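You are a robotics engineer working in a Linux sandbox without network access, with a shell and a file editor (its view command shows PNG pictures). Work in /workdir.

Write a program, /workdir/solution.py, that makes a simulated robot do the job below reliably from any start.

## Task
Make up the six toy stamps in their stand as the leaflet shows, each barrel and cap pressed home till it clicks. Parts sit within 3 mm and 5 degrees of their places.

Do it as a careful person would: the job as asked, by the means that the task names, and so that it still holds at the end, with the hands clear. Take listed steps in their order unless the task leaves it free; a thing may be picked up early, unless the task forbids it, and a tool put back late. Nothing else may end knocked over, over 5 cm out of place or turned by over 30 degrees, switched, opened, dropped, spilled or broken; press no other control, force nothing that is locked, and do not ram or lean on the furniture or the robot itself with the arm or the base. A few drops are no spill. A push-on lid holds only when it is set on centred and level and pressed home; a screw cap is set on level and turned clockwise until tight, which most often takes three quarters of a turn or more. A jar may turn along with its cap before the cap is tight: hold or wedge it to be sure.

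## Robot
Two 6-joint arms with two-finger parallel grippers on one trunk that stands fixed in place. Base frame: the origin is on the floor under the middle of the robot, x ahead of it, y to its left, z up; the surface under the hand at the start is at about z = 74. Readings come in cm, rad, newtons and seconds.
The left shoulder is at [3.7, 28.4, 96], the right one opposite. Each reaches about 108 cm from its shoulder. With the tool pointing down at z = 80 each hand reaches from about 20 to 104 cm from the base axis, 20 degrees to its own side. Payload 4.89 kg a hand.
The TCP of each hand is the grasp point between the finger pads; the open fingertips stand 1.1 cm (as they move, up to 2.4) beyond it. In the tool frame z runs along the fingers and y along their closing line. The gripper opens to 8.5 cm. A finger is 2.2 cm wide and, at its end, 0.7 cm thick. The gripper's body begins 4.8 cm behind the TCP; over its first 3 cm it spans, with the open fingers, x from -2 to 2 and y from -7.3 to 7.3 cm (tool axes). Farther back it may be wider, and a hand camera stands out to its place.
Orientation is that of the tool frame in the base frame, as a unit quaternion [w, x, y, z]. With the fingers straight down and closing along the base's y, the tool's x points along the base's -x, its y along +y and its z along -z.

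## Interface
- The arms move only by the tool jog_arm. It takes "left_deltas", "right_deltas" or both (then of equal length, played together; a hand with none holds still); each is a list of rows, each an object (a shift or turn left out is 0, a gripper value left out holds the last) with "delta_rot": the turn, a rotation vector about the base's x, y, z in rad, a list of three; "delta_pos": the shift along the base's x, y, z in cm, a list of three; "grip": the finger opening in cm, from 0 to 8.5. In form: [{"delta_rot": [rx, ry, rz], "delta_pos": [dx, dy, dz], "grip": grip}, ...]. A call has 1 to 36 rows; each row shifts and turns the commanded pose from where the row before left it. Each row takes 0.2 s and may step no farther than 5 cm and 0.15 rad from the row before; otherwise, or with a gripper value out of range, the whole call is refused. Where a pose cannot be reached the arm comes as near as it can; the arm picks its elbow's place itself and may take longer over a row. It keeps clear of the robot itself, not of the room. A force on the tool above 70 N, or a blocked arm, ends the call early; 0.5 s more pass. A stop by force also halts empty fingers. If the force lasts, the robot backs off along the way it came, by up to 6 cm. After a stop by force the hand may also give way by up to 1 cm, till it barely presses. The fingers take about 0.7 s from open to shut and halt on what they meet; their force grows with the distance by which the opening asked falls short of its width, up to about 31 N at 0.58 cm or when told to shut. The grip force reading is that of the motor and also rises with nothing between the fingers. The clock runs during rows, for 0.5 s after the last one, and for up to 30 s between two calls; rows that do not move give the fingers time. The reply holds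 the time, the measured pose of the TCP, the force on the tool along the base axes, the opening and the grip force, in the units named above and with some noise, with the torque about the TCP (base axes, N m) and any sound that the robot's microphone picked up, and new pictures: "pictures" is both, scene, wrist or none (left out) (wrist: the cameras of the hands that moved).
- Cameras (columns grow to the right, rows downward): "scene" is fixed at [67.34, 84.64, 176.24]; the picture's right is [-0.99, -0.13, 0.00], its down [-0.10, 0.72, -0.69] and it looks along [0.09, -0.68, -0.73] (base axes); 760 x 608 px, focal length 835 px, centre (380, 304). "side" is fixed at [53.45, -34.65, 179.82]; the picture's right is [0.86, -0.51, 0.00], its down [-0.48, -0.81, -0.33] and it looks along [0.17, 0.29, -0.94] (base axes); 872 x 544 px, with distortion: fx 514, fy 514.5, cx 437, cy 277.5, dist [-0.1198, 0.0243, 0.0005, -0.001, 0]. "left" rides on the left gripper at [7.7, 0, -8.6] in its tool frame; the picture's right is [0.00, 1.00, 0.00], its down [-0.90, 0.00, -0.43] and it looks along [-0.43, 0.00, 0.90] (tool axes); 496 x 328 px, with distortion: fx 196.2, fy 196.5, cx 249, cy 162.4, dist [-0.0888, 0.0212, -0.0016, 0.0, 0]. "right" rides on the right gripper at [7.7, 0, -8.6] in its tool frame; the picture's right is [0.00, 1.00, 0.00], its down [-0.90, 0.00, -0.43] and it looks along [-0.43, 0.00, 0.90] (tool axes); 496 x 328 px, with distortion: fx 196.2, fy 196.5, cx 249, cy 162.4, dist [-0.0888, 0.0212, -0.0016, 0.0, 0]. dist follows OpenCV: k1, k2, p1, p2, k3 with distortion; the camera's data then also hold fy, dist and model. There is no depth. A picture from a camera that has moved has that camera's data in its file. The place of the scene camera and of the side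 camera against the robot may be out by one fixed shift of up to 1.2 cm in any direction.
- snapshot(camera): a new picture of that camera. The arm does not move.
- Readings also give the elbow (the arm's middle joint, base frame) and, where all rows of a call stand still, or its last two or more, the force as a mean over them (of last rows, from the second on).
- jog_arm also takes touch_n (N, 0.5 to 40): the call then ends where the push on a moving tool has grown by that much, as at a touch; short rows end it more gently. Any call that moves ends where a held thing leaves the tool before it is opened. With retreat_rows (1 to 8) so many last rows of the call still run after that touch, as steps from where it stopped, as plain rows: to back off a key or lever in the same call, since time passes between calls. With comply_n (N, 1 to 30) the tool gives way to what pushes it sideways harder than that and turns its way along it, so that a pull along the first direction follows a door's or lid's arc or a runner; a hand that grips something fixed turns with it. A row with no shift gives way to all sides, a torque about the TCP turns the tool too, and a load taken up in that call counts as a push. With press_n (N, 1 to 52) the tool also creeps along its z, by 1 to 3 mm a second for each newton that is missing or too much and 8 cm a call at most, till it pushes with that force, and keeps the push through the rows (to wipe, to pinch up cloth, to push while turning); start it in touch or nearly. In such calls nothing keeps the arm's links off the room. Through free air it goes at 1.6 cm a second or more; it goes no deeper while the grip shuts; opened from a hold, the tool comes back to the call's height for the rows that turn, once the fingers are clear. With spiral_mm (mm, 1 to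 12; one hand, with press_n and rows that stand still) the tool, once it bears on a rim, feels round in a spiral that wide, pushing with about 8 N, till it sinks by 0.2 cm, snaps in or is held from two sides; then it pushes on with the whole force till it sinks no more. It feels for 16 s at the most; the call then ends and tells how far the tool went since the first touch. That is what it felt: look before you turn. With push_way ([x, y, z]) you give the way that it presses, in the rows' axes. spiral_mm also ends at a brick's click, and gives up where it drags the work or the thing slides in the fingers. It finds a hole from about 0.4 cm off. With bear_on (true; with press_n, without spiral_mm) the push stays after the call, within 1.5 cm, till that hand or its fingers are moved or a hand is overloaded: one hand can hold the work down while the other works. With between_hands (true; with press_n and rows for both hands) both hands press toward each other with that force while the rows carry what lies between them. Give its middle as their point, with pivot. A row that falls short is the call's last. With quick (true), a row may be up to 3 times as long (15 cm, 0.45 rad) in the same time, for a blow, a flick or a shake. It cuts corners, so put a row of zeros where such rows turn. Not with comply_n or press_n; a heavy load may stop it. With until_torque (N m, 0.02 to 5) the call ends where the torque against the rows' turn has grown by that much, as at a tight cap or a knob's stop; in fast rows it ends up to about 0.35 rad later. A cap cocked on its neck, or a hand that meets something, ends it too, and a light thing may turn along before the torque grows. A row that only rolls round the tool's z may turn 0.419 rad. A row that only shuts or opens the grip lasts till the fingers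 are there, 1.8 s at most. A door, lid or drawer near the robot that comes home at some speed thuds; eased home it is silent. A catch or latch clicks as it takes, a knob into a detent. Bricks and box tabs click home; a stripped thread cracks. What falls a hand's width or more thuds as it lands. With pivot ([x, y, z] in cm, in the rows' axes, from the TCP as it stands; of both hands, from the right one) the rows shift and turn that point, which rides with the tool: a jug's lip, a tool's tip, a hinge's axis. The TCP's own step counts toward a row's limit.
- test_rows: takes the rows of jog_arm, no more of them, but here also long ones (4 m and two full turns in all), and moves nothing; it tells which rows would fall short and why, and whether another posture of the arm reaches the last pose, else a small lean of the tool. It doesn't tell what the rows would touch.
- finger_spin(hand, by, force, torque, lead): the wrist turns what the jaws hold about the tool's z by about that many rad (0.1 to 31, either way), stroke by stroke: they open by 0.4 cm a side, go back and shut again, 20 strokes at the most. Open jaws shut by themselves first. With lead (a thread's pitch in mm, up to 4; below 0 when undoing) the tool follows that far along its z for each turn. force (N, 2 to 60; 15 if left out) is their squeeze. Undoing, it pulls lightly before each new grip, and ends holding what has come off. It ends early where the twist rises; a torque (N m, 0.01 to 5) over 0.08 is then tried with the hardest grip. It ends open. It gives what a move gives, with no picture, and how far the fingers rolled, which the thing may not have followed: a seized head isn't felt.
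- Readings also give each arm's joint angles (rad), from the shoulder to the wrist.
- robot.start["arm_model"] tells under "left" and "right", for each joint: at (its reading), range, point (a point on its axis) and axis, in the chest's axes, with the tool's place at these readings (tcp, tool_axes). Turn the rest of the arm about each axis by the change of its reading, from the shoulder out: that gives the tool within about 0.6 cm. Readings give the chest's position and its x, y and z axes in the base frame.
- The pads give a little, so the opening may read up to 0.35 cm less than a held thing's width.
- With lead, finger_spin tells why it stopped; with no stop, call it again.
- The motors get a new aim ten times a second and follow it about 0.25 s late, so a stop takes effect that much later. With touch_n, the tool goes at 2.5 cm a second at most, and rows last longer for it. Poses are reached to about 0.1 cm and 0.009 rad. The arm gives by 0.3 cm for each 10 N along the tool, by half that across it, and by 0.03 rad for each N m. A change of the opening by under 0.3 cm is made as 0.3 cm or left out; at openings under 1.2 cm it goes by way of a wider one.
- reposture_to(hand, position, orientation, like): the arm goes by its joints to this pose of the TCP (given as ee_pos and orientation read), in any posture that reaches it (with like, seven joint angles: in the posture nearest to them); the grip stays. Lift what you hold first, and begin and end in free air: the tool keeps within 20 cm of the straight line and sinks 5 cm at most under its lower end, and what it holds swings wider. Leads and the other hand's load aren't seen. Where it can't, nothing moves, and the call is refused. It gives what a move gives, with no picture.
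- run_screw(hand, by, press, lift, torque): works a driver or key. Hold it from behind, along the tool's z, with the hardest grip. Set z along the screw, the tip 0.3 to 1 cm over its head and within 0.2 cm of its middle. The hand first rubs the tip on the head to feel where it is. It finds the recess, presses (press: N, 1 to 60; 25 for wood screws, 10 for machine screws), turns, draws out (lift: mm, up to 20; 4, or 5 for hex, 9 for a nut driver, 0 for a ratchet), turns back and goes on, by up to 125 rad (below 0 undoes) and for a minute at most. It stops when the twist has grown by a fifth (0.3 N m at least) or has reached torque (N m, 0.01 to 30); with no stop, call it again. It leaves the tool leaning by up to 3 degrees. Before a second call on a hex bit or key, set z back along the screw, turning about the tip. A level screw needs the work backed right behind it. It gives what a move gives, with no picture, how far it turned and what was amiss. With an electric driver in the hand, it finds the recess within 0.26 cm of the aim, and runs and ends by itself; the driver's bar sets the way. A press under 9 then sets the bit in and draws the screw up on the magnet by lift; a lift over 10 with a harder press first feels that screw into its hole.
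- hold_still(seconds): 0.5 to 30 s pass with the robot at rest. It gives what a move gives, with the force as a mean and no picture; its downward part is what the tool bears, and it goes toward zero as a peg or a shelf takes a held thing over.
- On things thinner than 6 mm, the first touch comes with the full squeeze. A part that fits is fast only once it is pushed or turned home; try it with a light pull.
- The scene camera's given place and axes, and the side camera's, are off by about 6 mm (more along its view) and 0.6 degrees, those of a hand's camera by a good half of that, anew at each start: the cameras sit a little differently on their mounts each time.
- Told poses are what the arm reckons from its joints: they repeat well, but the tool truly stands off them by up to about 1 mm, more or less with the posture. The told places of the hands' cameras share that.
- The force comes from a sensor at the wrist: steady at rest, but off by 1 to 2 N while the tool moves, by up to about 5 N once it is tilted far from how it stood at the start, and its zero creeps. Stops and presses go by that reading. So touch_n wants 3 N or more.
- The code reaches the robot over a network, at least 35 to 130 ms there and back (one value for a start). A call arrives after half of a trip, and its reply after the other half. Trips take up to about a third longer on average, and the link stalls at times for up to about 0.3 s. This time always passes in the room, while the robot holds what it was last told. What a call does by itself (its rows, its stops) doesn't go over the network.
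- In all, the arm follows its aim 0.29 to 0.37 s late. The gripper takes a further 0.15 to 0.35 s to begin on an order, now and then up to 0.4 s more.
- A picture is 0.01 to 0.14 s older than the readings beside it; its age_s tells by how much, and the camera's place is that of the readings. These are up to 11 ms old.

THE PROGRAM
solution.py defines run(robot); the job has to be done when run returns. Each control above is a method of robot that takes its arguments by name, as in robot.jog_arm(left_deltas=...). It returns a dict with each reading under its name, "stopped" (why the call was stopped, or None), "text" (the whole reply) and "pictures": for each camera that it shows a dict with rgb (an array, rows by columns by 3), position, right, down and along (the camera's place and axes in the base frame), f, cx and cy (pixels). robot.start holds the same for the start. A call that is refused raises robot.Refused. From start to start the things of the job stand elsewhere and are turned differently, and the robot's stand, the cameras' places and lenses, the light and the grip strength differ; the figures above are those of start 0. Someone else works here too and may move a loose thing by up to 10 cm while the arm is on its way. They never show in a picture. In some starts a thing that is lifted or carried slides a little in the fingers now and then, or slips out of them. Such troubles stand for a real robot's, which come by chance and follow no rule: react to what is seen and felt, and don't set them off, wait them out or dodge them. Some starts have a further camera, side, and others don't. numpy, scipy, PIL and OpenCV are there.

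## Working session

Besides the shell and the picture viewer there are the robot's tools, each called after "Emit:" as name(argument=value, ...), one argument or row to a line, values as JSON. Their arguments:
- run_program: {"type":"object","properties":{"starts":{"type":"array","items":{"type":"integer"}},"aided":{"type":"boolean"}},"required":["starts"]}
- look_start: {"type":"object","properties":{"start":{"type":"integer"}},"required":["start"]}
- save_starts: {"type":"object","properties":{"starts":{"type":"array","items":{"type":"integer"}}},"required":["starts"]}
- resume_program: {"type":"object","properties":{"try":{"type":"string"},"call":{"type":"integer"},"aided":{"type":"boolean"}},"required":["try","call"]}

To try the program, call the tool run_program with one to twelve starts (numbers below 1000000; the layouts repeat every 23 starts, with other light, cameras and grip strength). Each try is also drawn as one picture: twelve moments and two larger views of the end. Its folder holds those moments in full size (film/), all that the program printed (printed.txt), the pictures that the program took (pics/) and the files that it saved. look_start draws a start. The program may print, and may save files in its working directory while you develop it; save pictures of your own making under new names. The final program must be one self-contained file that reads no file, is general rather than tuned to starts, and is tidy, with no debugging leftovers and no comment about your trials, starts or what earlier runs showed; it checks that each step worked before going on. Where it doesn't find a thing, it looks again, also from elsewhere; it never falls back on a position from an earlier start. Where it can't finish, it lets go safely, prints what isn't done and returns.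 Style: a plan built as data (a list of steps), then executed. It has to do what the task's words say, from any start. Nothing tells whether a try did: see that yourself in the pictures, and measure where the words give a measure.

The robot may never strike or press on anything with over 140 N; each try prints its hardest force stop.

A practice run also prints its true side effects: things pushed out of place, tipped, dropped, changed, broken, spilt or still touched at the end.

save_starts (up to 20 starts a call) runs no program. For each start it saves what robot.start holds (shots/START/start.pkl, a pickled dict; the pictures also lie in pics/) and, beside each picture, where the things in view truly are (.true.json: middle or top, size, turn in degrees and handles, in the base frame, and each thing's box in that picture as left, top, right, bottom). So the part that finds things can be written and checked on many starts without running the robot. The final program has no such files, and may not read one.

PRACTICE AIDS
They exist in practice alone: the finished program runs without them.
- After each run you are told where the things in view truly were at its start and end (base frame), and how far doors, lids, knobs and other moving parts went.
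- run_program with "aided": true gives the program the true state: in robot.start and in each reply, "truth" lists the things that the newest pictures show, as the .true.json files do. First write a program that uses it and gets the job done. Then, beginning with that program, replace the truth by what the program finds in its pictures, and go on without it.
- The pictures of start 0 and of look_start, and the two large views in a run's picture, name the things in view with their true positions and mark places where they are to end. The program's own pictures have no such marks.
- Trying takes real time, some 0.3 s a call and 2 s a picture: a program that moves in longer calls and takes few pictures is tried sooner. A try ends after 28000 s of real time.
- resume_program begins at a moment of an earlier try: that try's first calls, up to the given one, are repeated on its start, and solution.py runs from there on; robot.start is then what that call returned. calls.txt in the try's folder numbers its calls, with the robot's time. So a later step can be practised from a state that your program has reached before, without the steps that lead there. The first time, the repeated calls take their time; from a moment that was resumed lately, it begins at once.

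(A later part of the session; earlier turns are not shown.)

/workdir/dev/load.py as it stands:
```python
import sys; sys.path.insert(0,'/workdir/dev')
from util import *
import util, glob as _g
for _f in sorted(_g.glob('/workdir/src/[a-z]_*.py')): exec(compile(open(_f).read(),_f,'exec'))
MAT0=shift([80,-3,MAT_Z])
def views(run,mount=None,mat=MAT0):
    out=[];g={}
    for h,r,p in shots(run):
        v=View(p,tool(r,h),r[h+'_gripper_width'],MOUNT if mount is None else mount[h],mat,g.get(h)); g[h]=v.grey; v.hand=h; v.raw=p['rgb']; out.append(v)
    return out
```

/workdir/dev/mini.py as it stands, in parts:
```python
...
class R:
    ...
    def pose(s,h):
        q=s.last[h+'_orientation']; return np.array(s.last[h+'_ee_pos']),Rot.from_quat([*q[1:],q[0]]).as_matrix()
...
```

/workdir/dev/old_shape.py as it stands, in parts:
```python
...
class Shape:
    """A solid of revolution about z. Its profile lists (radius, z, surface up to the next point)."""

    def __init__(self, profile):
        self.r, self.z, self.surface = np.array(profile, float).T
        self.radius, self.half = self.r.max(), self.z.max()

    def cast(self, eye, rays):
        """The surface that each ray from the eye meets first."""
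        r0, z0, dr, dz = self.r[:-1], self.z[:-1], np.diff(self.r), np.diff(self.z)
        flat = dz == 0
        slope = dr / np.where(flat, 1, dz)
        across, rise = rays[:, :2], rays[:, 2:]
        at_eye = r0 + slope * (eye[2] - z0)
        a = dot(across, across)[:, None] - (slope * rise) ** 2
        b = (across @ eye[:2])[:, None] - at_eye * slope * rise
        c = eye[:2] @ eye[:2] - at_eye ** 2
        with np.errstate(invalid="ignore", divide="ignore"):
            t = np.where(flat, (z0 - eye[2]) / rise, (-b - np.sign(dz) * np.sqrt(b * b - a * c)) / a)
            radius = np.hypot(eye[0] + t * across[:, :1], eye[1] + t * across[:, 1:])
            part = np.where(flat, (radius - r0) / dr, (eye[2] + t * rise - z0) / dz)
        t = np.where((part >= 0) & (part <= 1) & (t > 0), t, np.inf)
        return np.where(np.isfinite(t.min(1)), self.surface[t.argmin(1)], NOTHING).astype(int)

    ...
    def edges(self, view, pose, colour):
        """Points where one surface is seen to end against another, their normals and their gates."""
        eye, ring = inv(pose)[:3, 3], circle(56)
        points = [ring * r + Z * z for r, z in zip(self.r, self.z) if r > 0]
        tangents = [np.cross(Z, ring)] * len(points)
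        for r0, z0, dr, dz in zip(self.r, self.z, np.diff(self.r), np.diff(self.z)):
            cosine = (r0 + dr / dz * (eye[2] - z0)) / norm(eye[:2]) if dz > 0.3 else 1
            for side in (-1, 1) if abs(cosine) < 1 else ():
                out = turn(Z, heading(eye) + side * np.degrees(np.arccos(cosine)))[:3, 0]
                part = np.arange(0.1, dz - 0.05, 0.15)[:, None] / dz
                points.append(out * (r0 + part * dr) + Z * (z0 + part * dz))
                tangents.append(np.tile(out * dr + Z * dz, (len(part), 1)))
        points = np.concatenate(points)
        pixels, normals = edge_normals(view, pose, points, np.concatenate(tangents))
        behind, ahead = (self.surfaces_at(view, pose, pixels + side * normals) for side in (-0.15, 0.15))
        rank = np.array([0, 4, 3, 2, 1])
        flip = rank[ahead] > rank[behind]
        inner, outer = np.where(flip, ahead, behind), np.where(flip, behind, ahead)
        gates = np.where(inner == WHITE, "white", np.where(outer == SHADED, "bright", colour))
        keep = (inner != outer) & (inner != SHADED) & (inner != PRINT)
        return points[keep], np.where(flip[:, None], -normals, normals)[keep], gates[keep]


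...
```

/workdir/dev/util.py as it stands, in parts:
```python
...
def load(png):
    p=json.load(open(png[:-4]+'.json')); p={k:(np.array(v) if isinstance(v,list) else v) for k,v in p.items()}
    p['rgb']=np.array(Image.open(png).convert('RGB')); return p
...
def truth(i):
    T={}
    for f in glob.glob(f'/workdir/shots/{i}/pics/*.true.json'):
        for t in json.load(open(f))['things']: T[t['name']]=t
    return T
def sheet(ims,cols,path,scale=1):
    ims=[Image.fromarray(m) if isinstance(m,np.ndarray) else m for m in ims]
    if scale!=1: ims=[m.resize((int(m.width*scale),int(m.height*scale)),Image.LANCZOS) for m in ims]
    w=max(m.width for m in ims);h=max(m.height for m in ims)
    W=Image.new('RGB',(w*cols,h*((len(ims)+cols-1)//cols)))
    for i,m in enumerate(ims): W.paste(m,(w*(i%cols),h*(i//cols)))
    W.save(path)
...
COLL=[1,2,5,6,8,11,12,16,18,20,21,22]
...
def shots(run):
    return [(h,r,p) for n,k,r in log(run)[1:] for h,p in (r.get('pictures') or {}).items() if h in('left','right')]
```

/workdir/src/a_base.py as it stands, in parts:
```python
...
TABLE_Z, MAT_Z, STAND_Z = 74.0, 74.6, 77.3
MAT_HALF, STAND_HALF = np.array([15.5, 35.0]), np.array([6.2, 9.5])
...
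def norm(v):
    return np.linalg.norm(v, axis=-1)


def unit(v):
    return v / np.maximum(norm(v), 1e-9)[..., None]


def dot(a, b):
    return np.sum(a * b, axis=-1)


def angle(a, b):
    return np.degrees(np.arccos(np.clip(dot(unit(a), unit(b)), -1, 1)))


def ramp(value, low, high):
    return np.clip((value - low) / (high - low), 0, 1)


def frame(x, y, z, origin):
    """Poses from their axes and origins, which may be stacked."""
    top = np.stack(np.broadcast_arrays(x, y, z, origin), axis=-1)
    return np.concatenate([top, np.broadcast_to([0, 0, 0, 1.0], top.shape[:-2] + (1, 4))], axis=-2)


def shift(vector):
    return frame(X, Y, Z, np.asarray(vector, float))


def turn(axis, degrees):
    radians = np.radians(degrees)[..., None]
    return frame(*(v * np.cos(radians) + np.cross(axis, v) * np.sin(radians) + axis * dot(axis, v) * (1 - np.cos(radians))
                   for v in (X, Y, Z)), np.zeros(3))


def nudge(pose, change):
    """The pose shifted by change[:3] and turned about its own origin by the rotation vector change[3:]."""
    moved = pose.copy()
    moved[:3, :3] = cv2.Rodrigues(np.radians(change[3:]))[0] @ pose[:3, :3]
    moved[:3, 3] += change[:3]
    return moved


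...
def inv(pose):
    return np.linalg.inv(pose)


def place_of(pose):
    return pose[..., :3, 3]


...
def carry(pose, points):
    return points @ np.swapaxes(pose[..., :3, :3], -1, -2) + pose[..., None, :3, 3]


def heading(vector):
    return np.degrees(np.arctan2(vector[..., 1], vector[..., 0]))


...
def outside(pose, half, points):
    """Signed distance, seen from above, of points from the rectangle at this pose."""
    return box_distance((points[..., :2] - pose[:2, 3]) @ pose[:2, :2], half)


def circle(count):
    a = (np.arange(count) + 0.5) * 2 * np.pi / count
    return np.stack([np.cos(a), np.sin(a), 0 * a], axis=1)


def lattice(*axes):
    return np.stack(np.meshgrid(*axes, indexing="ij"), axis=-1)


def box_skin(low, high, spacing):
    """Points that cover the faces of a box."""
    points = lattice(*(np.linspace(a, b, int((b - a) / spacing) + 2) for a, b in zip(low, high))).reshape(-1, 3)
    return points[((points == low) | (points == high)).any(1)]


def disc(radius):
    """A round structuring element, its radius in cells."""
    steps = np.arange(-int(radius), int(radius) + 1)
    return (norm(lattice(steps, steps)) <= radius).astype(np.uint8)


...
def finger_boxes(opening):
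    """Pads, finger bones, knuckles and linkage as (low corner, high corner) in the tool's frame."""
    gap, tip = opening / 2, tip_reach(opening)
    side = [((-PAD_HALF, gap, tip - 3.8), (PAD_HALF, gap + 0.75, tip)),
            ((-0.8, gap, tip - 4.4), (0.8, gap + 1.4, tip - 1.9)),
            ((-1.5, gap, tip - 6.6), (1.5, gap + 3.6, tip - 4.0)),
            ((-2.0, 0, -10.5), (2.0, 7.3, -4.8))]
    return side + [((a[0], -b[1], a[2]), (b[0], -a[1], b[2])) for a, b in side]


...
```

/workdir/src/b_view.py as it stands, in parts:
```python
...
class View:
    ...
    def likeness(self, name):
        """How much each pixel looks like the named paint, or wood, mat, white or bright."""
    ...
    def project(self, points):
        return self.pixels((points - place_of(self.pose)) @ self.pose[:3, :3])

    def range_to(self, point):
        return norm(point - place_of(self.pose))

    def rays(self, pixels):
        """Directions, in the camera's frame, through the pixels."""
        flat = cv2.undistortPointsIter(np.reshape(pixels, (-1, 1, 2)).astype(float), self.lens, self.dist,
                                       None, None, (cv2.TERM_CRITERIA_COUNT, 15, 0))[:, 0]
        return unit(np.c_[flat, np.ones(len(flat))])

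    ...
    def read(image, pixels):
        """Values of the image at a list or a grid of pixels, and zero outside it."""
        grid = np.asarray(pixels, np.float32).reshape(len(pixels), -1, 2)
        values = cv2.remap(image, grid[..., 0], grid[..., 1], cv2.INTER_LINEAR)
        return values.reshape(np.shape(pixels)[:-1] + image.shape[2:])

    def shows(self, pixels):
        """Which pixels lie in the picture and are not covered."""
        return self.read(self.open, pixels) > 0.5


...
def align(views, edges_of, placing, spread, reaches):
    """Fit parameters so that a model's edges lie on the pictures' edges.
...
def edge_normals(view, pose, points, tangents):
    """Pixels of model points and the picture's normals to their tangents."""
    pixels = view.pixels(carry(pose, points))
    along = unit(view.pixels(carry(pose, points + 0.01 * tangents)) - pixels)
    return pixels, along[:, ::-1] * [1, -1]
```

View /workdir/v/a.png

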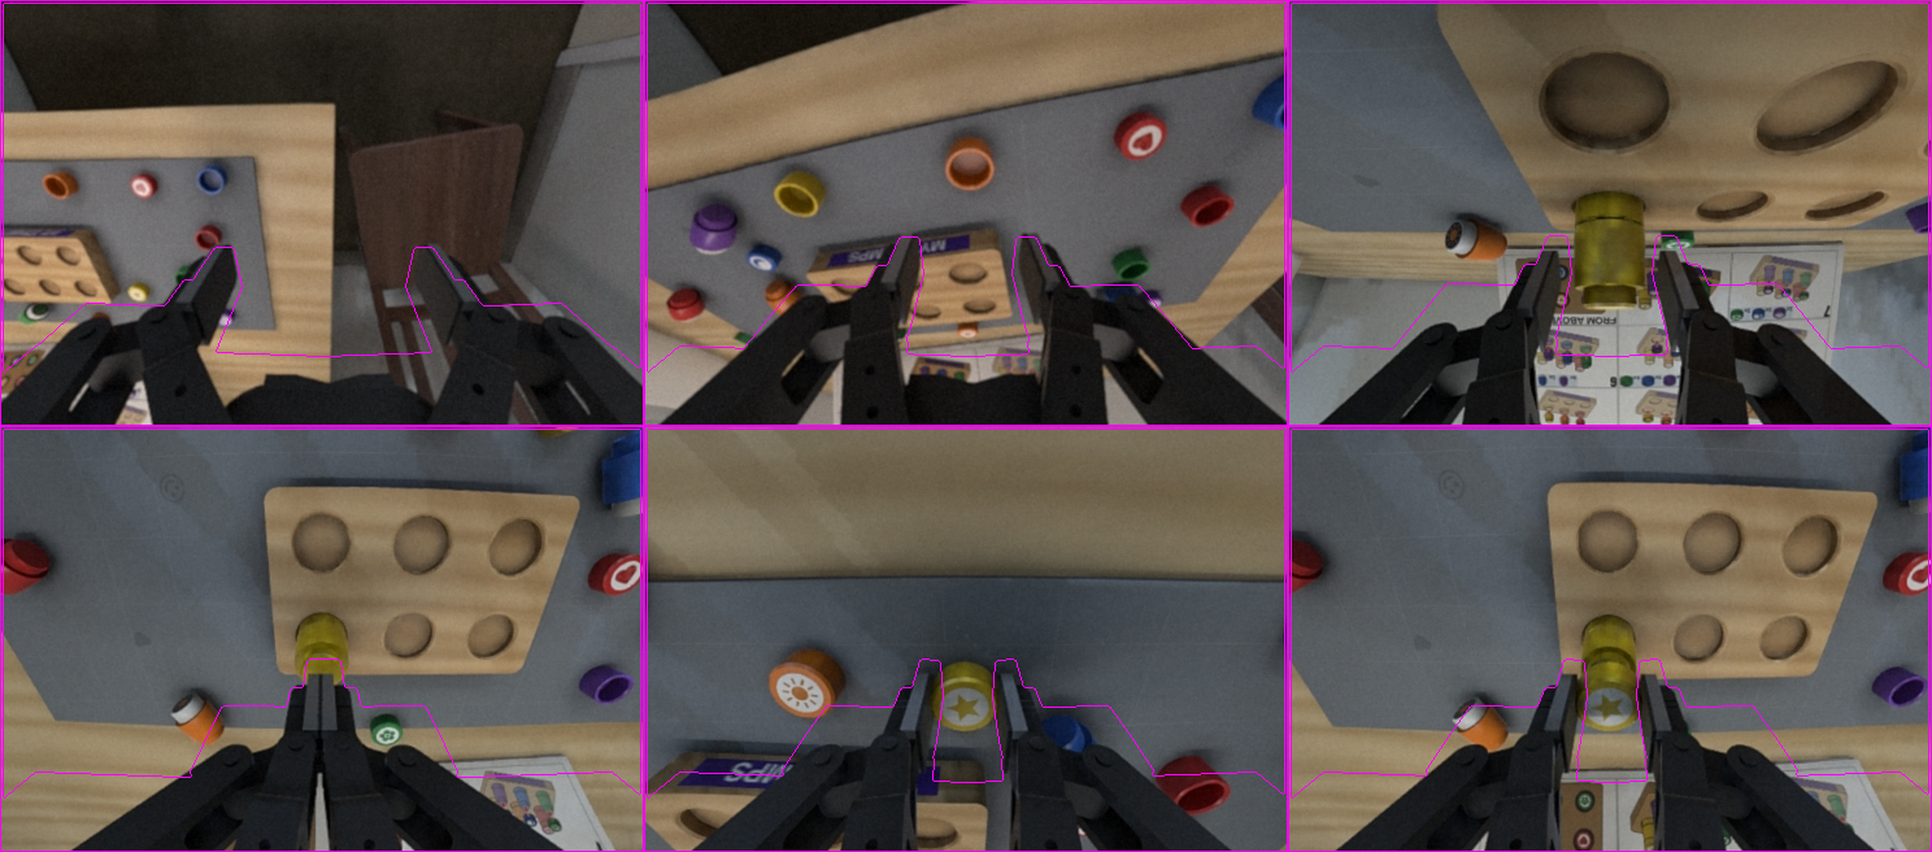

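```bash
cd /workdir; sed -i 's/((-1.5, gap, tip - 6.6), (1.5, gap + 3.6, tip - 4.0)),/((-1.0, gap, tip - 6.6), (1.0, gap + 3.6, tip - 4.1)),/' src/a_base.py
cat > src/c_shape.py <<'E'
# ----------------------------------------------------------------------------- the shapes of the parts

NOTHING, PAINT, SHADED, WHITE, LABEL, DARK, SUNK = range(7)


class Shape:
    """A solid of revolution about z. Its profile lists (radius, z, surface up to the next point)."""

    def __init__(self, *profile):
        self.r, self.z, self.surface = np.array(profile, float).T
        self.radius, self.half = self.r.max(), self.z.max()
        steps = np.arange(0, len(profile) - 1, 0.125)
        radii, heights = (np.interp(steps, np.arange(len(profile)), v) for v in (self.r, self.z))
        self.skin = (circle(44)[:, None] * radii[:, None] + Z * heights[:, None]).reshape(-1, 3)
        self.hull = (circle(16)[:, None] * self.r[:, None] + Z * self.z[:, None]).reshape(-1, 3)

    def cast(self, eye, rays):
        """The surface that each ray from the eye meets first."""
        r0, z0, dr, dz = self.r[:-1], self.z[:-1], np.diff(self.r), np.diff(self.z)
        flat = dz == 0
        slope = dr / np.where(flat, 1, dz)
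        across, rise = rays[:, :2], rays[:, 2:]
        at_eye = r0 + slope * (eye[2] - z0)
        a = dot(across, across)[:, None] - (slope * rise) ** 2
        b = (across @ eye[:2])[:, None] - at_eye * slope * rise
        c = eye[:2] @ eye[:2] - at_eye ** 2
        with np.errstate(invalid="ignore", divide="ignore"):
            t = np.where(flat, (z0 - eye[2]) / rise, (-b - np.sign(dz) * np.sqrt(b * b - a * c)) / a)
            radius = np.hypot(eye[0] + t * across[:, :1], eye[1] + t * across[:, 1:])
            part = np.where(flat, (radius - r0) / dr, (eye[2] + t * rise - z0) / dz)
        t = np.where((part >= 0) & (part <= 1) & (t > 0), t, np.inf)
        return np.where(np.isfinite(t.min(1)), self.surface[t.argmin(1)], NOTHING).astype(int)

    def seen_along(self, pose, rays):
        """The surface seen along each ray, with pose and rays in the camera's frame."""
        return self.cast(place_of(inv(pose)), rays @ pose[:3, :3])

    def edges(self, view, pose, colour):
        """Points where one surface is seen to end against another, their normals and their gates."""
        eye, ring = place_of(inv(pose)), circle(56)
        points = [ring * r + Z * z for r, z in zip(self.r, self.z) if r > 0]
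        tangents = [np.cross(Z, ring)] * len(points)
        for r0, z0, dr, dz in zip(self.r, self.z, np.diff(self.r), np.diff(self.z)):
            cosine = (r0 + dr / dz * (eye[2] - z0)) / norm(eye[:2]) if dz > 0.3 else 1
            for side in (-1, 1) if abs(cosine) < 1 else ():
                out = turn(Z, heading(eye) + side * np.degrees(np.arccos(cosine)))[:3, 0]
                part = np.arange(0.1, dz - 0.05, 0.15)[:, None] / dz
                points.append(out * (r0 + part * dr) + Z * (z0 + part * dz))
                tangents.append(np.tile(out * dr + Z * dz, (len(part), 1)))
        points = np.concatenate(points)
        pixels, normals = edge_normals(view, pose, points, np.concatenate(tangents))
        behind, ahead = (self.seen_along(pose, view.rays(pixels + side * normals)) for side in (-0.15, 0.15))
        rank = np.array([0, 5, 4, 3, 2, 1, 6])
        flip = rank[ahead] > rank[behind]
        inner, outer = np.where(flip, ahead, behind), np.where(flip, behind, ahead)
        gates = np.where(inner == WHITE, "white", np.where(outer == SHADED, "bright", colour))
        keep = (inner != outer) & ((inner == PAINT) | (inner == WHITE)) & view.shows(pixels)
        return points[keep], np.where(flip[:, None], -normals, normals)[keep], gates[keep]


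SHAPES = {
    "cup": Shape((0, -0.9, PAINT), (1.6, -0.9, PAINT), (1.65, -0.82, PAINT), (1.65, 0.82, PAINT), (1.6, 0.88, PAINT),
                 (1.33, 0.88, SHADED), (1.33, -0.65, DARK), (0, -0.65, DARK)),
    "barrel": Shape((0, -2.25, DARK), (1.08, -2.25, WHITE), (1.16, -2.25, WHITE), (1.3, -2.1, WHITE),
                    (1.3, -1.13, PAINT), (1.65, -1.13, PAINT), (1.5, 1.43, PAINT), (1.14, 1.43, PAINT),
                    (1.14, 2.15, PAINT), (1.04, 2.25, PAINT), (0, 2.25, PAINT)),
    "cap": Shape((0, 0.3, DARK), (1.2, 0.3, SHADED), (1.2, -0.69, PAINT), (1.5, -0.69, PAINT), (1.5, 0.63, PAINT),
                 (1.44, 0.69, PAINT), (1.08, 0.69, LABEL), (0, 0.69, LABEL)),
}

# A stamp as it stands in its hole once the named part is on, from the hole's floor.
IN_HOLE = ((0, 0, SUNK), (1.65, 0, SUNK), (1.65, 0.8, PAINT))
STACKS = {
    "cup": Shape(*IN_HOLE, (1.65, 1.72, PAINT), (1.6, 1.78, PAINT), (1.33, 1.78, SHADED), (1.33, 0.25, DARK),
                 (0, 0.25, DARK)),
    "barrel": Shape(*IN_HOLE, (1.65, 1.8, PAINT), (1.5, 4.38, PAINT), (1.14, 4.38, PAINT), (1.14, 5.1, PAINT),
                    (1.04, 5.2, PAINT), (0, 5.2, PAINT)),
    "cap": Shape(*IN_HOLE, (1.65, 1.8, PAINT), (1.5, 4.4, PAINT), (1.5, 5.73, PAINT), (1.44, 5.79, PAINT),
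                 (1.08, 5.79, LABEL), (0, 5.79, LABEL)),
}


def fit_shape(views, shape, colour, pose, spread, reaches=(5, 3, 2, 2), axes=np.eye(4)):
    """Refine a pose; spread says how far it may shift along and turn about the given axes."""
    local = inv(axes) @ pose
    x, share = align(views, lambda view, at: shape.edges(view, at, colour),
                     lambda x, view: inv(view.pose) @ axes @ nudge(local, x), spread, reaches)
    return axes @ nudge(local, x), share


def outline(half, gate, outward=1):
    """The edge model of a slab's top, without the sides on which its flanks show."""
    def edges(view, pose):
        eye, points, outs = place_of(inv(pose)), [], []
        for out, depth, length in ((X, *half), (-X, *half), (Y, *half[::-1]), (-Y, *half[::-1])):
            if eye @ out < depth - 0.3 or outward < 0:
                along = np.linspace(1.3 - length, length - 1.3, 50)[:, None]
                points.append(out * depth + np.cross(Z, out) * along)
                outs.append(np.tile(out, (len(along), 1)))
        points, outs = np.concatenate(points), np.concatenate(outs)
        pixels, normals = edge_normals(view, pose, points, np.cross(Z, outs))
        normals *= outward * np.sign(dot(normals, view.pixels(carry(pose, points + 0.01 * outs)) - pixels))[:, None]
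        keep = view.shows(pixels)
        return points[keep], normals[keep], np.full(keep.sum(), gate)
    return edges


STAND_EDGES, MAT_EDGES = outline(STAND_HALF, "wood"), outline(MAT_HALF, "wood", -1)


class Patch:
    """The pixels round a spot of paint, against which a solid's look is scored."""

    def __init__(self, view, colour, point):
        steps = np.linspace(-3.6, 3.6, 37)
        right = unit(np.cross(view.pose[:3, 1], point - place_of(view.pose)))
        down = unit(np.cross(point - place_of(view.pose), right))
        pixels = view.project(point + lattice(steps, steps) @ np.stack([down, right]))
        paint = view.read(view.likeness(colour), pixels)
        _, blobs = cv2.connectedComponents(cv2.dilate((paint > 0.3).astype(np.uint8), disc(1)))
        own = np.setdiff1d(blobs[12:25, 12:25], 0)
        shown = view.shows(pixels)
        self.view, self.whole = view, shown[6:31, 6:31].mean()
        self.rays, self.paint = view.rays(pixels[shown]), (paint * np.isin(blobs, own))[shown]
        self.white = view.read(view.likeness("white"), pixels)[shown]

    def match(self, shape, pose):
        """How well the solid explains the patch, and the level shift that would bring it onto the paint."""
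        seen = shape.seen_along(inv(self.view.pose) @ pose, self.rays)
        painted, label, die = (seen == PAINT) | (seen == SHADED), seen == LABEL, seen == WHITE
        paint = np.where(label | (seen == DARK) | (seen == SUNK), 0, self.paint)
        if painted.sum() < 10 or paint.sum() < 1:
            return 0.0, np.zeros(3)
        score = paint[painted].sum() / (painted.sum() + paint[~painted].sum())
        score -= self.white[painted | (seen == DARK)].mean()
        if label.sum() > 15:
            score -= 0.3 * ramp(self.paint[label].mean(), 0.8, 0.95) + 0.15 * ramp(self.white[label].mean(), 0.1, 0)
        if die.sum() > 15:
            score -= 0.1 * ramp(self.white[die].mean(), 0.25, 0)
        aims = np.stack([painted @ self.rays, paint @ self.rays]) @ self.view.pose[:3, :3].T
        spots = aims * (pose[2, 3] - self.view.pose[2, 3]) / np.minimum(aims[:, 2:], -1e-3)
        return score, spots[1] - spots[0]


E
cat > dev/t_id.py <<'E'
exec(open('/workdir/dev/load.py').read())
import time
def top_down(views,spots,z,values):
    P=np.dstack([spots,np.full(spots.shape[:2],z)]); tot=cnt=0
    for v in views:
        px=v.project(P); ok=v.shows(px); tot=tot+ok*v.read(values(v),px); cnt=cnt+ok
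    return (tot/np.maximum(cnt,1)).astype('f4')
for i in COLL:
    V=views(f'005_start{i}'); g=lattice(np.arange(45,125,.5),np.arange(-70,60,.5))
    S=[v for h in('left','right') for v in [w for w in V if w.hand==h][:3]]
    out=[]
    for half,z,val in((MAT_HALF,MAT_Z,lambda v:v.likeness('mat')-v.likeness('wood')),(STAND_HALF,STAND_Z,lambda v:v.likeness('wood')-v.likeness('mat'))):
        m=top_down(S,g,z,val); best=None
        for yaw in range(-20,21,2):
            k=lattice(*[np.arange(-42,42.1,.5)]*2); d=outside(turn(Z,yaw),half,k); a,b=(d<0)&(d>-4),(d>.7)&(d<3.5)
            sc=cv2.filter2D(m,-1,(a/a.sum()-b/b.sum()).astype('f4'),borderType=cv2.BORDER_CONSTANT); j=np.unravel_index(sc.argmax(),sc.shape)
            if best is None or sc.max()>best[0]: best=(sc.max(),yaw,g[j])
        out.append(best)
    P=shift([*out[0][2],MAT_Z])@turn(Z,out[0][1])
    x,sh=align(S,MAT_EDGES,lambda x,v:inv(v.pose)@nudge(P,[x[0],x[1],0,0,0,x[2]])@np.diag([1+x[3],1+x[4],1,1]),[2,2,3,.1,.1],[8,5,3,3])
    print(i,[(round(float(a),2),b,c.tolist()) for a,b,c in out],(x[:2]+out[0][2]).round(1),x[2].round(1),(MAT_HALF*(1+x[3:])).round(1),round(sh,2))
E
python dev/t_id.py
```

```text
1 [(1.7, 0, [83.0, 0.0]), (1.59, 0, [84.0, 0.5])] [83.1  0.1] 0.4 [15.4 35.1] 0.48
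2 [(1.7, 0, [78.5, -5.0]), (1.69, 2, [79.5, -5.0])] [78.9 -5.1] 0.5 [15.8 35.4] 0.38
5 [(1.73, 0, [78.5, -5.0]), (1.68, -2, [79.5, -5.0])] [78.6 -5.3] 0.1 [15.8 35.1] 0.51
6 [(1.8, 0, [78.5, -10.0]), (1.74, 0, [79.5, -10.0])] [78.7 -9.7] 0.0 [15.4 35.2] 0.67
8 [(1.76, 0, [78.0, -0.5]), (1.64, 0, [79.5, -0.5])] [78.3 -0.4] 0.1 [15.5 35.1] 0.57
11 [(1.77, 0, [78.5, 5.0]), (1.71, 0, [79.5, 5.0])] [78.6  4.9] -0.6 [15.4 35.1] 0.44
12 [(1.77, 0, [78.0, -4.5]), (1.64, 0, [79.0, -5.0])] [78.1 -4.8] 0.1 [15.4 35.5] 0.61
16 [(1.74, 0, [78.5, -5.0]), (1.67, 2, [79.5, -5.0])] [78.9 -4.8] 0.2 [15.6 34.8] 0.57
18 [(1.8, 0, [79.0, 5.0]), (1.74, 2, [80.0, 5.0])] [78.8  4.9] -0.6 [15.6 35. ] 0.5
20 [(1.7, 0, [83.0, -5.0]), (1.54, 0, [84.0, -5.0])] [82.8 -4.6] -0.2 [15.2 35. ] 0.49
21 [(1.67, 0, [78.5, -10.0]), (1.77, -2, [79.5, -10.0])] [ 78.4 -10.2] -0.2 [15.7 35.2] 0.62
22 [(1.72, 0, [78.5, -5.0]), (1.69, -2, [79.5, -5.0])] [78.8 -5. ] 0.0 [15.6 35.2] 0.51
```

```bash
cd /workdir; cat > src/e_world.py <<'E'
# ----------------------------------------------------------------------------- what is on the table

CELL = 0.25
CORNER = np.array([40.0, -85.0])
SPOTS = CORNER + CELL * lattice(np.arange(360), np.arange(600))  # the cells of the table's maps
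COARSE = SPOTS[::2, ::2]


def cells(points):
    index = np.clip(np.rint((points[..., :2] - CORNER) / CELL).astype(int), 0, np.subtract(SPOTS.shape[:2], 1))
    return index[..., 0], index[..., 1]


def from_above(views, z, name):
    """The named likeness on a level, for each view, with NaN where the view doesn't show it."""
    points = np.dstack([COARSE, np.full(COARSE.shape[:2], z)])
    maps = []
    for view in views:
        pixels = view.project(points)
        maps.append(np.where(view.shows(pixels), view.read(view.likeness(name), pixels), np.nan))
    return np.ma.masked_invalid(maps)


def find_slab(views, half, z, top, ground):
    """The pose of the rectangle that looks like `top` inside and like `ground` outside, and its contrast."""
    contrast = (from_above(views, z, top) - from_above(views, z, ground)).mean(0).filled(0).astype(np.float32)
    steps = np.arange(-42, 42.1, 2 * CELL)
    found = []
    for yaw in range(-90, 90, 3):
        distance = outside(turn(Z, yaw), half, lattice(steps, steps))
        inner, outer = (distance < 0) & (distance > -4), (distance > 0.7) & (distance < 3.5)
        kernel = (inner / inner.sum() - outer / outer.sum()).astype(np.float32)
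        scores = cv2.filter2D(contrast, -1, kernel, borderType=cv2.BORDER_CONSTANT)
        found.append((scores.max(), yaw, *COARSE[np.unravel_index(scores.argmax(), scores.shape)]))
    score, yaw, x, y = max(found)
    return shift([x, y, z]) @ turn(Z, yaw), score


def fit_slab(views, edges, pose, spread, reaches):
    """Refine where a slab lies and how it is turned."""
    def moved(x):
        return nudge(pose, [x[0], x[1], 0, 0, 0, x[2]])
    x, share = align(views, edges, lambda x, view: inv(view.pose) @ moved(x), spread, reaches)
    return moved(x), share


def calibrate(views, stand):
    """How a camera truly sits on its hand, and where that hand finds the stand, from views all round it."""
    def solution(x):
        return MOUNT @ nudge(np.eye(4), x[:6]), nudge(stand, [x[6], x[7], 0, 0, 0, x[8]])

    def placing(x, view):
        mount, pose = solution(x)
        return inv(view.tool @ mount) @ pose
    x, share = align(views, STAND_EDGES, placing, [0.5, 0.5, 0.5, 1, 1, 1, 2, 2, 5], [10, 8, 5, 3, 2, 2])
    return *solution(x), share


def resting(kind, stance, yaw=0.0):
    """A part's pose on the level z = 0: stance 0 is upright, 90 on its side and 180 upside down."""
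    pose = turn(Z, yaw) @ turn(Y, stance + 3.4 * (kind == "barrel" and stance == 90))
    return shift(-Z * carry(pose, SHAPES[kind].skin)[:, 2].min()) @ pose


USUAL_STANCE = {"cup": 0, "barrel": 90, "cap": 0}
RESTS = {kind: [(stance, resting(kind, stance, yaw)) for stance in (0, 90, 180)
                for yaw in (range(0, 360, 24) if stance == 90 else [0])] for kind in KINDS}


@dataclass(eq=False)
class Thing:
    """A loose part as last seen; `guesses` holds a score and a pose for each kind that it might be."""
    colour: str
    guesses: dict
    view: View
    clarity: float

    @property
    def kind(self):
        return max(self.guesses, key=lambda kind: self.guesses[kind][0])

    @property
    def pose(self):
        return self.guesses[self.kind][1]


def recognise(view, colour, point, floor, kinds):
    """For each kind, the resting pose that best explains the paint at this point, with its score."""
    patch, guesses = Patch(view, colour, point), {}
    for kind in kinds:
        shape, tried = SHAPES[kind], {}
        for stance, rest in RESTS[kind]:
            pose = shift([*point[:2], floor]) @ rest
            pose = shift(patch.match(shape, pose)[1]) @ pose
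            score = patch.match(shape, pose)[0]
            if score > tried.get(stance, (0,))[0]:
                tried[stance] = score, pose
        scored = []
        for stance, (_, pose) in tried.items():
            pose, share = fit_shape([view], shape, colour, pose, [0.5, 0.5, LOCKED, LOCKED, LOCKED, 15], (4, 2, 2))
            oddness = 0.05 * (stance != USUAL_STANCE[kind])
            scored.append((0.7 * patch.match(shape, pose)[0] + 0.3 * share - oddness, pose))
        if scored:
            guesses[kind] = max(scored, key=lambda guess: guess[0])
    return guesses, patch.whole


def paint_spots(view, colour, z):
    """Points on this level where the view shows a part's worth of this paint."""
    paint = from_above([view], z, colour)[0].filled(0).astype(np.float32)
    paint = cv2.GaussianBlur(paint, (0, 0), 1.1 / (2 * CELL))
    peaks = (paint > 0.25) & (paint >= cv2.dilate(paint, disc(2.6 / (2 * CELL))))
    return [np.r_[spot, z] for spot in COARSE[peaks]]
E
cat > dev/t_id.py <<'E'
exec(open('/workdir/dev/load.py').read())
import time
def calibrated(i):
    V=views(f'005_start{i}'); S=[v for h in('left','right') for v in [w for w in V if w.hand==h][:3]]
    mat,a=find_slab(S,MAT_HALF,MAT_Z,'mat','wood'); stand,b=find_slab(S,STAND_HALF,STAND_Z,'wood','mat'); M={};St={}
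    for h in('left','right'):
        M[h],St[h],sh=calibrate([w for w in V if w.hand==h][2:7],stand)
    V=views(f'005_start{i}',M,mat); S=[v for h in('left','right') for v in [w for w in V if w.hand==h][:3]]
    mat,sh=fit_slab(S,MAT_EDGES,mat,[1,1,3],[8,5,3])
    return M,St,mat
import os
if not os.path.exists('dev/cal2.pkl'): pickle.dump({i:calibrated(i) for i in COLL},open('dev/cal2.pkl','wb'))
CAL=pickle.load(open('dev/cal2.pkl','rb'))
if __name__=='__main__':
  rows=[]
  for i in COLL[int(sys.argv[1])::2]:
    M,St,mat=CAL[i]; V=views(f'005_start{i}',M,mat); T=truth(i); t0=time.time(); n=0
    for k,v in enumerate(V):
        for col in HUES:
            for p in paint_spots(v,col,75.8):
                if v.range_to(p)>45: continue
                fl=MAT_Z if outside(mat,MAT_HALF,p)<0 else TABLE_Z
                g,whole=recognise(v,col,p,fl,KINDS); n+=1
                near=[(norm(np.array(t['centre'][:2])-p[:2]),nm,t) for nm,t in T.items() if nm.startswith(col)]
                d,nm,t=min(near,key=lambda a:a[0])
                rows.append(dict(i=i,k=k,col=col,p=p,rng=v.range_to(p),whole=whole,g=g,true=nm.split()[-1] if d<2.2 else None,t=t,px=v.project(p)))
    print(i,n,round(time.time()-t0,1),mat[:2,3].round(2),St['left'][:2,3].round(2),St['right'][:2,3].round(2),heading(St['left'][:,0]).round(2))
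  pickle.dump(rows,open(f'dev/id{sys.argv[1]}.pkl','wb'))
E
export OMP_NUM_THREADS=1 OPENBLAS_NUM_THREADS=1; time python -c "
__name__='x'
exec(open('dev/t_id.py').read())"; (python dev/t_id.py 0 & python dev/t_id.py 1; wait)
```

```text
1 271 50.6 [83.58  0.14] [84.78  0.19] [84.66  0.14] 0.03
5 254 39.5 [78.61 -4.81] [79.67 -4.8 ] [79.78 -4.92] -0.2
8 259 37.0 [78.62  0.09] [79.66  0.16] [79.76  0.09] 0.19
12 271 39.9 [78.53 -4.88] [79.72 -4.84] [79.67 -4.86] -0.1
18 296 51.6 [78.63  5.15] [79.68  5.15] [79.71  5.1 ] 0.39
21 247 35.8 [78.59 -9.93] [79.65 -9.93] [79.7  -9.86] -0.03
2 278 52.1 [78.63 -4.87] [79.69 -4.91] [79.73 -4.79] -0.38
6 264 41.9 [78.57 -9.9 ] [79.65 -9.85] [79.69 -9.85] -0.12
11 247 36.6 [78.63  5.13] [79.71  5.15] [79.7   5.11] 0.12
16 249 46.9 [78.62 -4.83] [79.67 -4.84] [79.77 -4.76] -0.03
20 260 39.3 [83.54 -4.82] [84.75 -4.77] [84.7  -4.92] -0.14
22 270 39.0 [78.66 -4.85] [79.71 -4.84] [79.71 -4.92] -0.03
real	0m25.201s
user	0m24.301s
sys	0m1.370s
```

```bash
cd /workdir; cat > dev/t_id2.py <<'E'
exec(open('/workdir/dev/load.py').read())
R=pickle.load(open('dev/id0.pkl','rb'))+pickle.load(open('dev/id1.pkl','rb'))
for r in R:
    g=r['g']; r['kind']=max(g,key=lambda k:g[k][0]) if g else None; r['score']=g[r['kind']][0] if g else 0
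for lo,hi in((0,20),(20,26),(26,34),(34,45)):
    for w0,w1 in((.9,1.1),(0,.9)):
        A=[r for r in R if lo<=r['rng']<hi and w0<=r['whole']<w1 and r['col']!='purple']
        Tt=[r for r in A if r['true']]; F=[r for r in A if not r['true']]
        ok=[r for r in Tt if r['kind']==r['true']]
        mg=[r['score']-max([s for k,(s,_) in r['g'].items() if k!=r['kind']]+[0]) for r in ok]
        print(lo,hi,w0,len(Tt),'wrong',len(Tt)-len(ok),'score',np.percentile([r['score'] for r in ok],[0,2,10,50]).round(2),'margin',np.percentile(mg,[2,10,50]).round(2),'false',len(F),np.percentile([r['score'] for r in F]+[0],[50,90,100]).round(2),Counter((r['true'],r['kind']) for r in Tt if r['kind']!=r['true']).most_common(3))
def crops(L,path):
    ims=[];cache={}
    for r in L[:40]:
        if r['i'] not in cache: cache[r['i']]=shots(f"005_start{r['i']}")
        im=cache[r['i']][r['k']][2]['rgb']; s=196*4/r['rng']*1.2
        c=cv2.warpAffine(im,np.array([[90/s,0,90-r['px'][0]*90/s],[0,90/s,90-r['px'][1]*90/s]]),(180,180),flags=cv2.INTER_CUBIC)
        cv2.putText(c,f"{r['col'][:3]} {r['kind']} {r['score']:.2f} {r['rng']:.0f}",(2,12),0,.45,(255,255,255),1); cv2.putText(c,f"{r['true']} {r['g'].get(r['true'],(0,))[0]:.2f} s{r['i']}/{r['k']}",(2,175),0,.45,(255,255,255),1); ims.append(c)
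    sheet(ims,10,path)
A=[r for r in R if r['col']!='purple' and r['whole']>.9]
crops(sorted([r for r in A if r['true'] and r['kind']!=r['true']],key=lambda r:r['rng'])[:20]+sorted([r for r in A if r['true']==r['kind'] and r['rng']<26],key=lambda r:r['score'])[:10]+sorted([r for r in A if not r['true']],key=lambda r:-r['score'])[:10],'v/a.png')
E
python dev/t_id2.py
```

```text
0 20 0.9 205 wrong 4 score [0.29 0.62 0.78 0.88] margin [0.1  0.2  0.33] false 0 [0. 0. 0.] [(('cap', 'barrel'), 2), (('cap', 'cup'), 1), (('cup', 'barrel'), 1)]
0 20 0 38 wrong 8 score [0.71 0.77 0.87 0.9 ] margin [0.03 0.15 0.27] false 1 [0.21 0.38 0.42] [(('barrel', 'cup'), 5), (('barrel', 'cap'), 3)]
20 26 0.9 277 wrong 1 score [0.36 0.58 0.76 0.88] margin [0.15 0.21 0.33] false 16 [0.21 0.54 0.69] [(('barrel', 'cup'), 1)]
20 26 0 112 wrong 13 score [0.64 0.67 0.78 0.88] margin [0.03 0.12 0.29] false 5 [0.53 0.88 0.92] [(('cup', 'cap'), 4), (('barrel', 'cup'), 4), (('cap', 'cup'), 4)]
26 34 0.9 432 wrong 6 score [0.26 0.54 0.7  0.85] margin [0.05 0.14 0.26] false 85 [0.32 0.6  0.85] [(('cup', 'barrel'), 2), (('cap', 'cup'), 2), (('barrel', 'cup'), 2)]
26 34 0 184 wrong 13 score [0.27 0.54 0.64 0.87] margin [0.02 0.06 0.23] false 39 [0.47 0.67 0.91] [(('barrel', 'cap'), 8), (('barrel', 'cup'), 3), (('cup', 'barrel'), 1)]
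34 45 0.9 516 wrong 14 score [0.25 0.41 0.62 0.84] margin [0.06 0.13 0.24] false 347 [0.38 0.62 0.87] [(('barrel', 'cup'), 11), (('barrel', 'cap'), 1), (('cap', 'cup'), 1)]
34 45 0 165 wrong 19 score [0.4  0.51 0.68 0.86] margin [0.02 0.04 0.14] false 182 [0.54 0.77 0.93] [(('barrel', 'cap'), 6), (('barrel', 'cup'), 4), (('cup', 'cap'), 4)]
```

View /workdir/v/a.png

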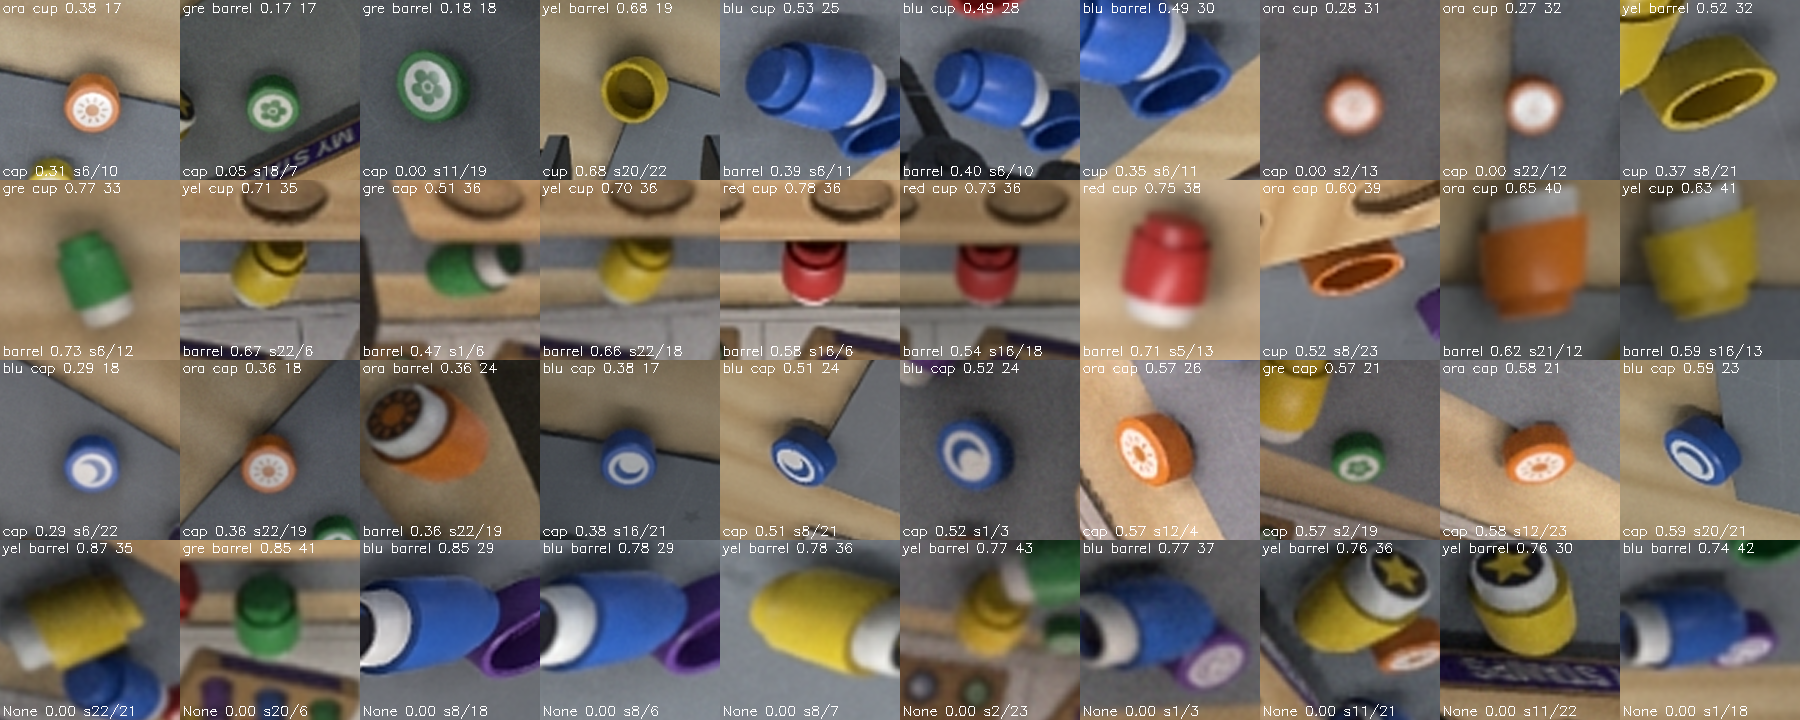

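```bash
cd /workdir; python - <<'E'
s=open('src/c_shape.py').read()
s=s.replace('NOTHING, PAINT, SHADED, WHITE, LABEL, DARK, SUNK = range(7)','# What a ray may meet; where two of these border, the edge belongs to the later one.\nNOTHING, INK, FLOOR, LABEL, WHITE, SHADED, PAINT, SUNK = range(8)')
s=s.replace('''        rank = np.array([0, 5, 4, 3, 2, 1, 6])
        flip = rank[ahead] > rank[behind]
        inner, outer = np.where(flip, ahead, behind), np.where(flip, behind, ahead)
''','''        inner, outer = np.maximum(ahead, behind), np.minimum(ahead, behind)
''').replace('np.where(flip[:, None], -normals, normals)[keep]','np.where((ahead > behind)[:, None], -normals, normals)[keep]')
s=s.replace('(0, -2.25, DARK)','(0, -2.25, INK)').replace('DARK','FLOOR')
s=s[:s.index('class Patch:')]+'''class Patch:
    """The pixels round a spot of paint, against which a solid's look is scored."""

    def __init__(self, view, colour, point):
        steps = np.linspace(-3.6, 3.6, 37)
        right = unit(np.cross(view.pose[:3, 1], point - place_of(view.pose)))
        down = unit(np.cross(point - place_of(view.pose), right))
        pixels = view.project(point + lattice(steps, steps) @ np.stack([down, right]))
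        paint, shown = view.read(view.likeness(colour), pixels), view.shows(pixels)
        _, blobs = cv2.connectedComponents(cv2.dilate((paint * shown > 0.3).astype(np.uint8), disc(1)))
        own = paint * np.isin(blobs, np.setdiff1d(blobs[12:25, 12:25], 0))
        filled = cv2.morphologyEx(np.pad(own, 7), cv2.MORPH_CLOSE, disc(6.2))[7:-7, 7:-7]
        self.view, self.whole = view, shown[7:30, 7:30].mean()
        self.rays, self.paint, self.filled = view.rays(pixels[shown]), paint[shown], filled[shown]
        self.white = view.read(view.likeness("white"), pixels)[shown]

    def match(self, shape, pose):
        """How well the solid explains the patch, and the level shift that would bring it onto the paint."""
        seen = shape.seen_along(inv(self.view.pose) @ pose, self.rays)
        body, label, die = np.isin(seen, (PAINT, SHADED, FLOOR, LABEL)), seen == LABEL, seen == WHITE
        filled = self.filled * ~np.isin(seen, (INK, SUNK))
        if (body & ~label).sum() < 10 or filled.sum() < 1:
            return 0.0, np.zeros(3)
        score = filled[body].sum() / (body.sum() + filled[~body].sum()) - self.white[body & ~label].mean()
        if label.sum() > 15:
            score -= 0.2 * ramp(self.paint[label].mean(), 0.8, 0.95) + 0.2 * ramp(self.white[label].mean(), 0.1, 0)
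        if die.sum() > 15:
            score -= 0.1 * ramp(self.white[die].mean(), 0.25, 0)
        aims = np.stack([body @ self.rays, filled @ self.rays]) @ self.view.pose[:3, :3].T
        spots = aims * (pose[2, 3] - self.view.pose[2, 3]) / np.minimum(aims[:, 2:], -1e-3)
        return score, spots[1] - spots[0]


'''
open('src/c_shape.py','w').write(s)
s=open('src/e_world.py').read()
s=s.replace('''    paint = cv2.GaussianBlur(paint, (0, 0), 1.1 / (2 * CELL))
    peaks = (paint > 0.25) & (paint >= cv2.dilate(paint, disc(2.6 / (2 * CELL))))
''','''    paint = cv2.GaussianBlur(cv2.morphologyEx(paint, cv2.MORPH_CLOSE, disc(2.4)), (0, 0), 1.1 / (2 * CELL))
    peaks = (paint > 0.25) & (paint >= cv2.dilate(paint, disc(2.6 / (2 * CELL))))
''')
s=s.replace('def recognise(view, colour, point, floor, kinds):','def recognise(view, colour, point, floor, kinds, spread):')
s=s.replace('''        for stance, (_, pose) in tried.items():
            pose, share = fit_shape([view], shape, colour, pose, [0.5, 0.5, LOCKED, LOCKED, LOCKED, 15], (4, 2, 2))
            oddness = 0.05 * (stance != USUAL_STANCE[kind])
''','''        for stance, (score, pose) in tried.items():
            if score < max(tried.values(), key=lambda guess: guess[0])[0] - 0.2:
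                continue
            pose, share = fit_shape([view], shape, colour, pose, spread, (4, 2, 2))
            oddness = 0.08 * (stance != USUAL_STANCE[kind])
''')
open('src/e_world.py','w').write(s)
s=open('dev/t_id.py').read()
s=s.replace("if v.range_to(p)>45: continue","if v.range_to(p)>45 or angle(-Z,p-place_of(v.pose))>52: continue")
s=s.replace("g,whole=recognise(v,col,p,fl,KINDS)","""edge=abs(outside(mat,MAT_HALF,p))<2.2; stand=St[v.hand]
                u=v.behind([carry(stand,box_skin([*-STAND_HALF,-2.7],[*STAND_HALF,0],3))]) if v.range_to(p)>v.range_to(place_of(stand)) else v
                g,whole=recognise(u,col,p,fl,KINDS,[.5,.5,.1,4,4,15] if edge else [.5,.5,LOCKED,LOCKED,LOCKED,15])""")
open('dev/t_id.py','w').write(s)
E
export OMP_NUM_THREADS=1 OPENBLAS_NUM_THREADS=1; (python dev/t_id.py 0 & python dev/t_id.py 1; wait) | tail -2; python dev/t_id2.py
```

```text
20 147 24.8 [83.54 -4.82] [84.75 -4.77] [84.7  -4.92] -0.14
22 152 27.1 [78.66 -4.85] [79.71 -4.84] [79.71 -4.92] -0.03
0 20 0.9 214 wrong 0 score [0.5  0.67 0.8  0.89] margin [0.13 0.21 0.33] false 2 [0.21 0.22 0.23] []
0 20 0 37 wrong 9 score [0.46 0.62 0.8  0.9 ] margin [0.02 0.12 0.27] false 3 [0.23 0.45 0.54] [(('barrel', 'cup'), 4), (('barrel', 'cap'), 4), (('cup', 'cap'), 1)]
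20 26 0.9 242 wrong 0 score [0.34 0.58 0.79 0.89] margin [0.15 0.23 0.34] false 11 [0.17 0.23 0.24] []
20 26 0 99 wrong 10 score [0.48 0.53 0.7  0.88] margin [0.02 0.08 0.25] false 9 [0.35 0.57 0.62] [(('cup', 'cap'), 3), (('cup', 'barrel'), 3), (('barrel', 'cup'), 2)]
26 34 0.9 289 wrong 4 score [0.21 0.45 0.73 0.86] margin [0.03 0.12 0.26] false 48 [0.12 0.26 0.34] [(('cup', 'barrel'), 3), (('barrel', 'cup'), 1)]
26 34 0 104 wrong 11 score [0.34 0.41 0.61 0.87] margin [0.04 0.1  0.21] false 4 [0.16 0.35 0.41] [(('barrel', 'cap'), 6), (('barrel', 'cup'), 3), (('cup', 'barrel'), 1)]
34 45 0.9 325 wrong 2 score [0.22 0.36 0.64 0.84] margin [0.08 0.15 0.24] false 823 [0.12 0.12 0.34] [(('barrel', 'cup'), 2)]
34 45 0 34 wrong 2 score [0.27 0.32 0.46 0.77] margin [0.02 0.03 0.14] false 6 [0.2  0.69 0.7 ] [(('barrel', 'cup'), 1), (('cap', 'cup'), 1)]
```

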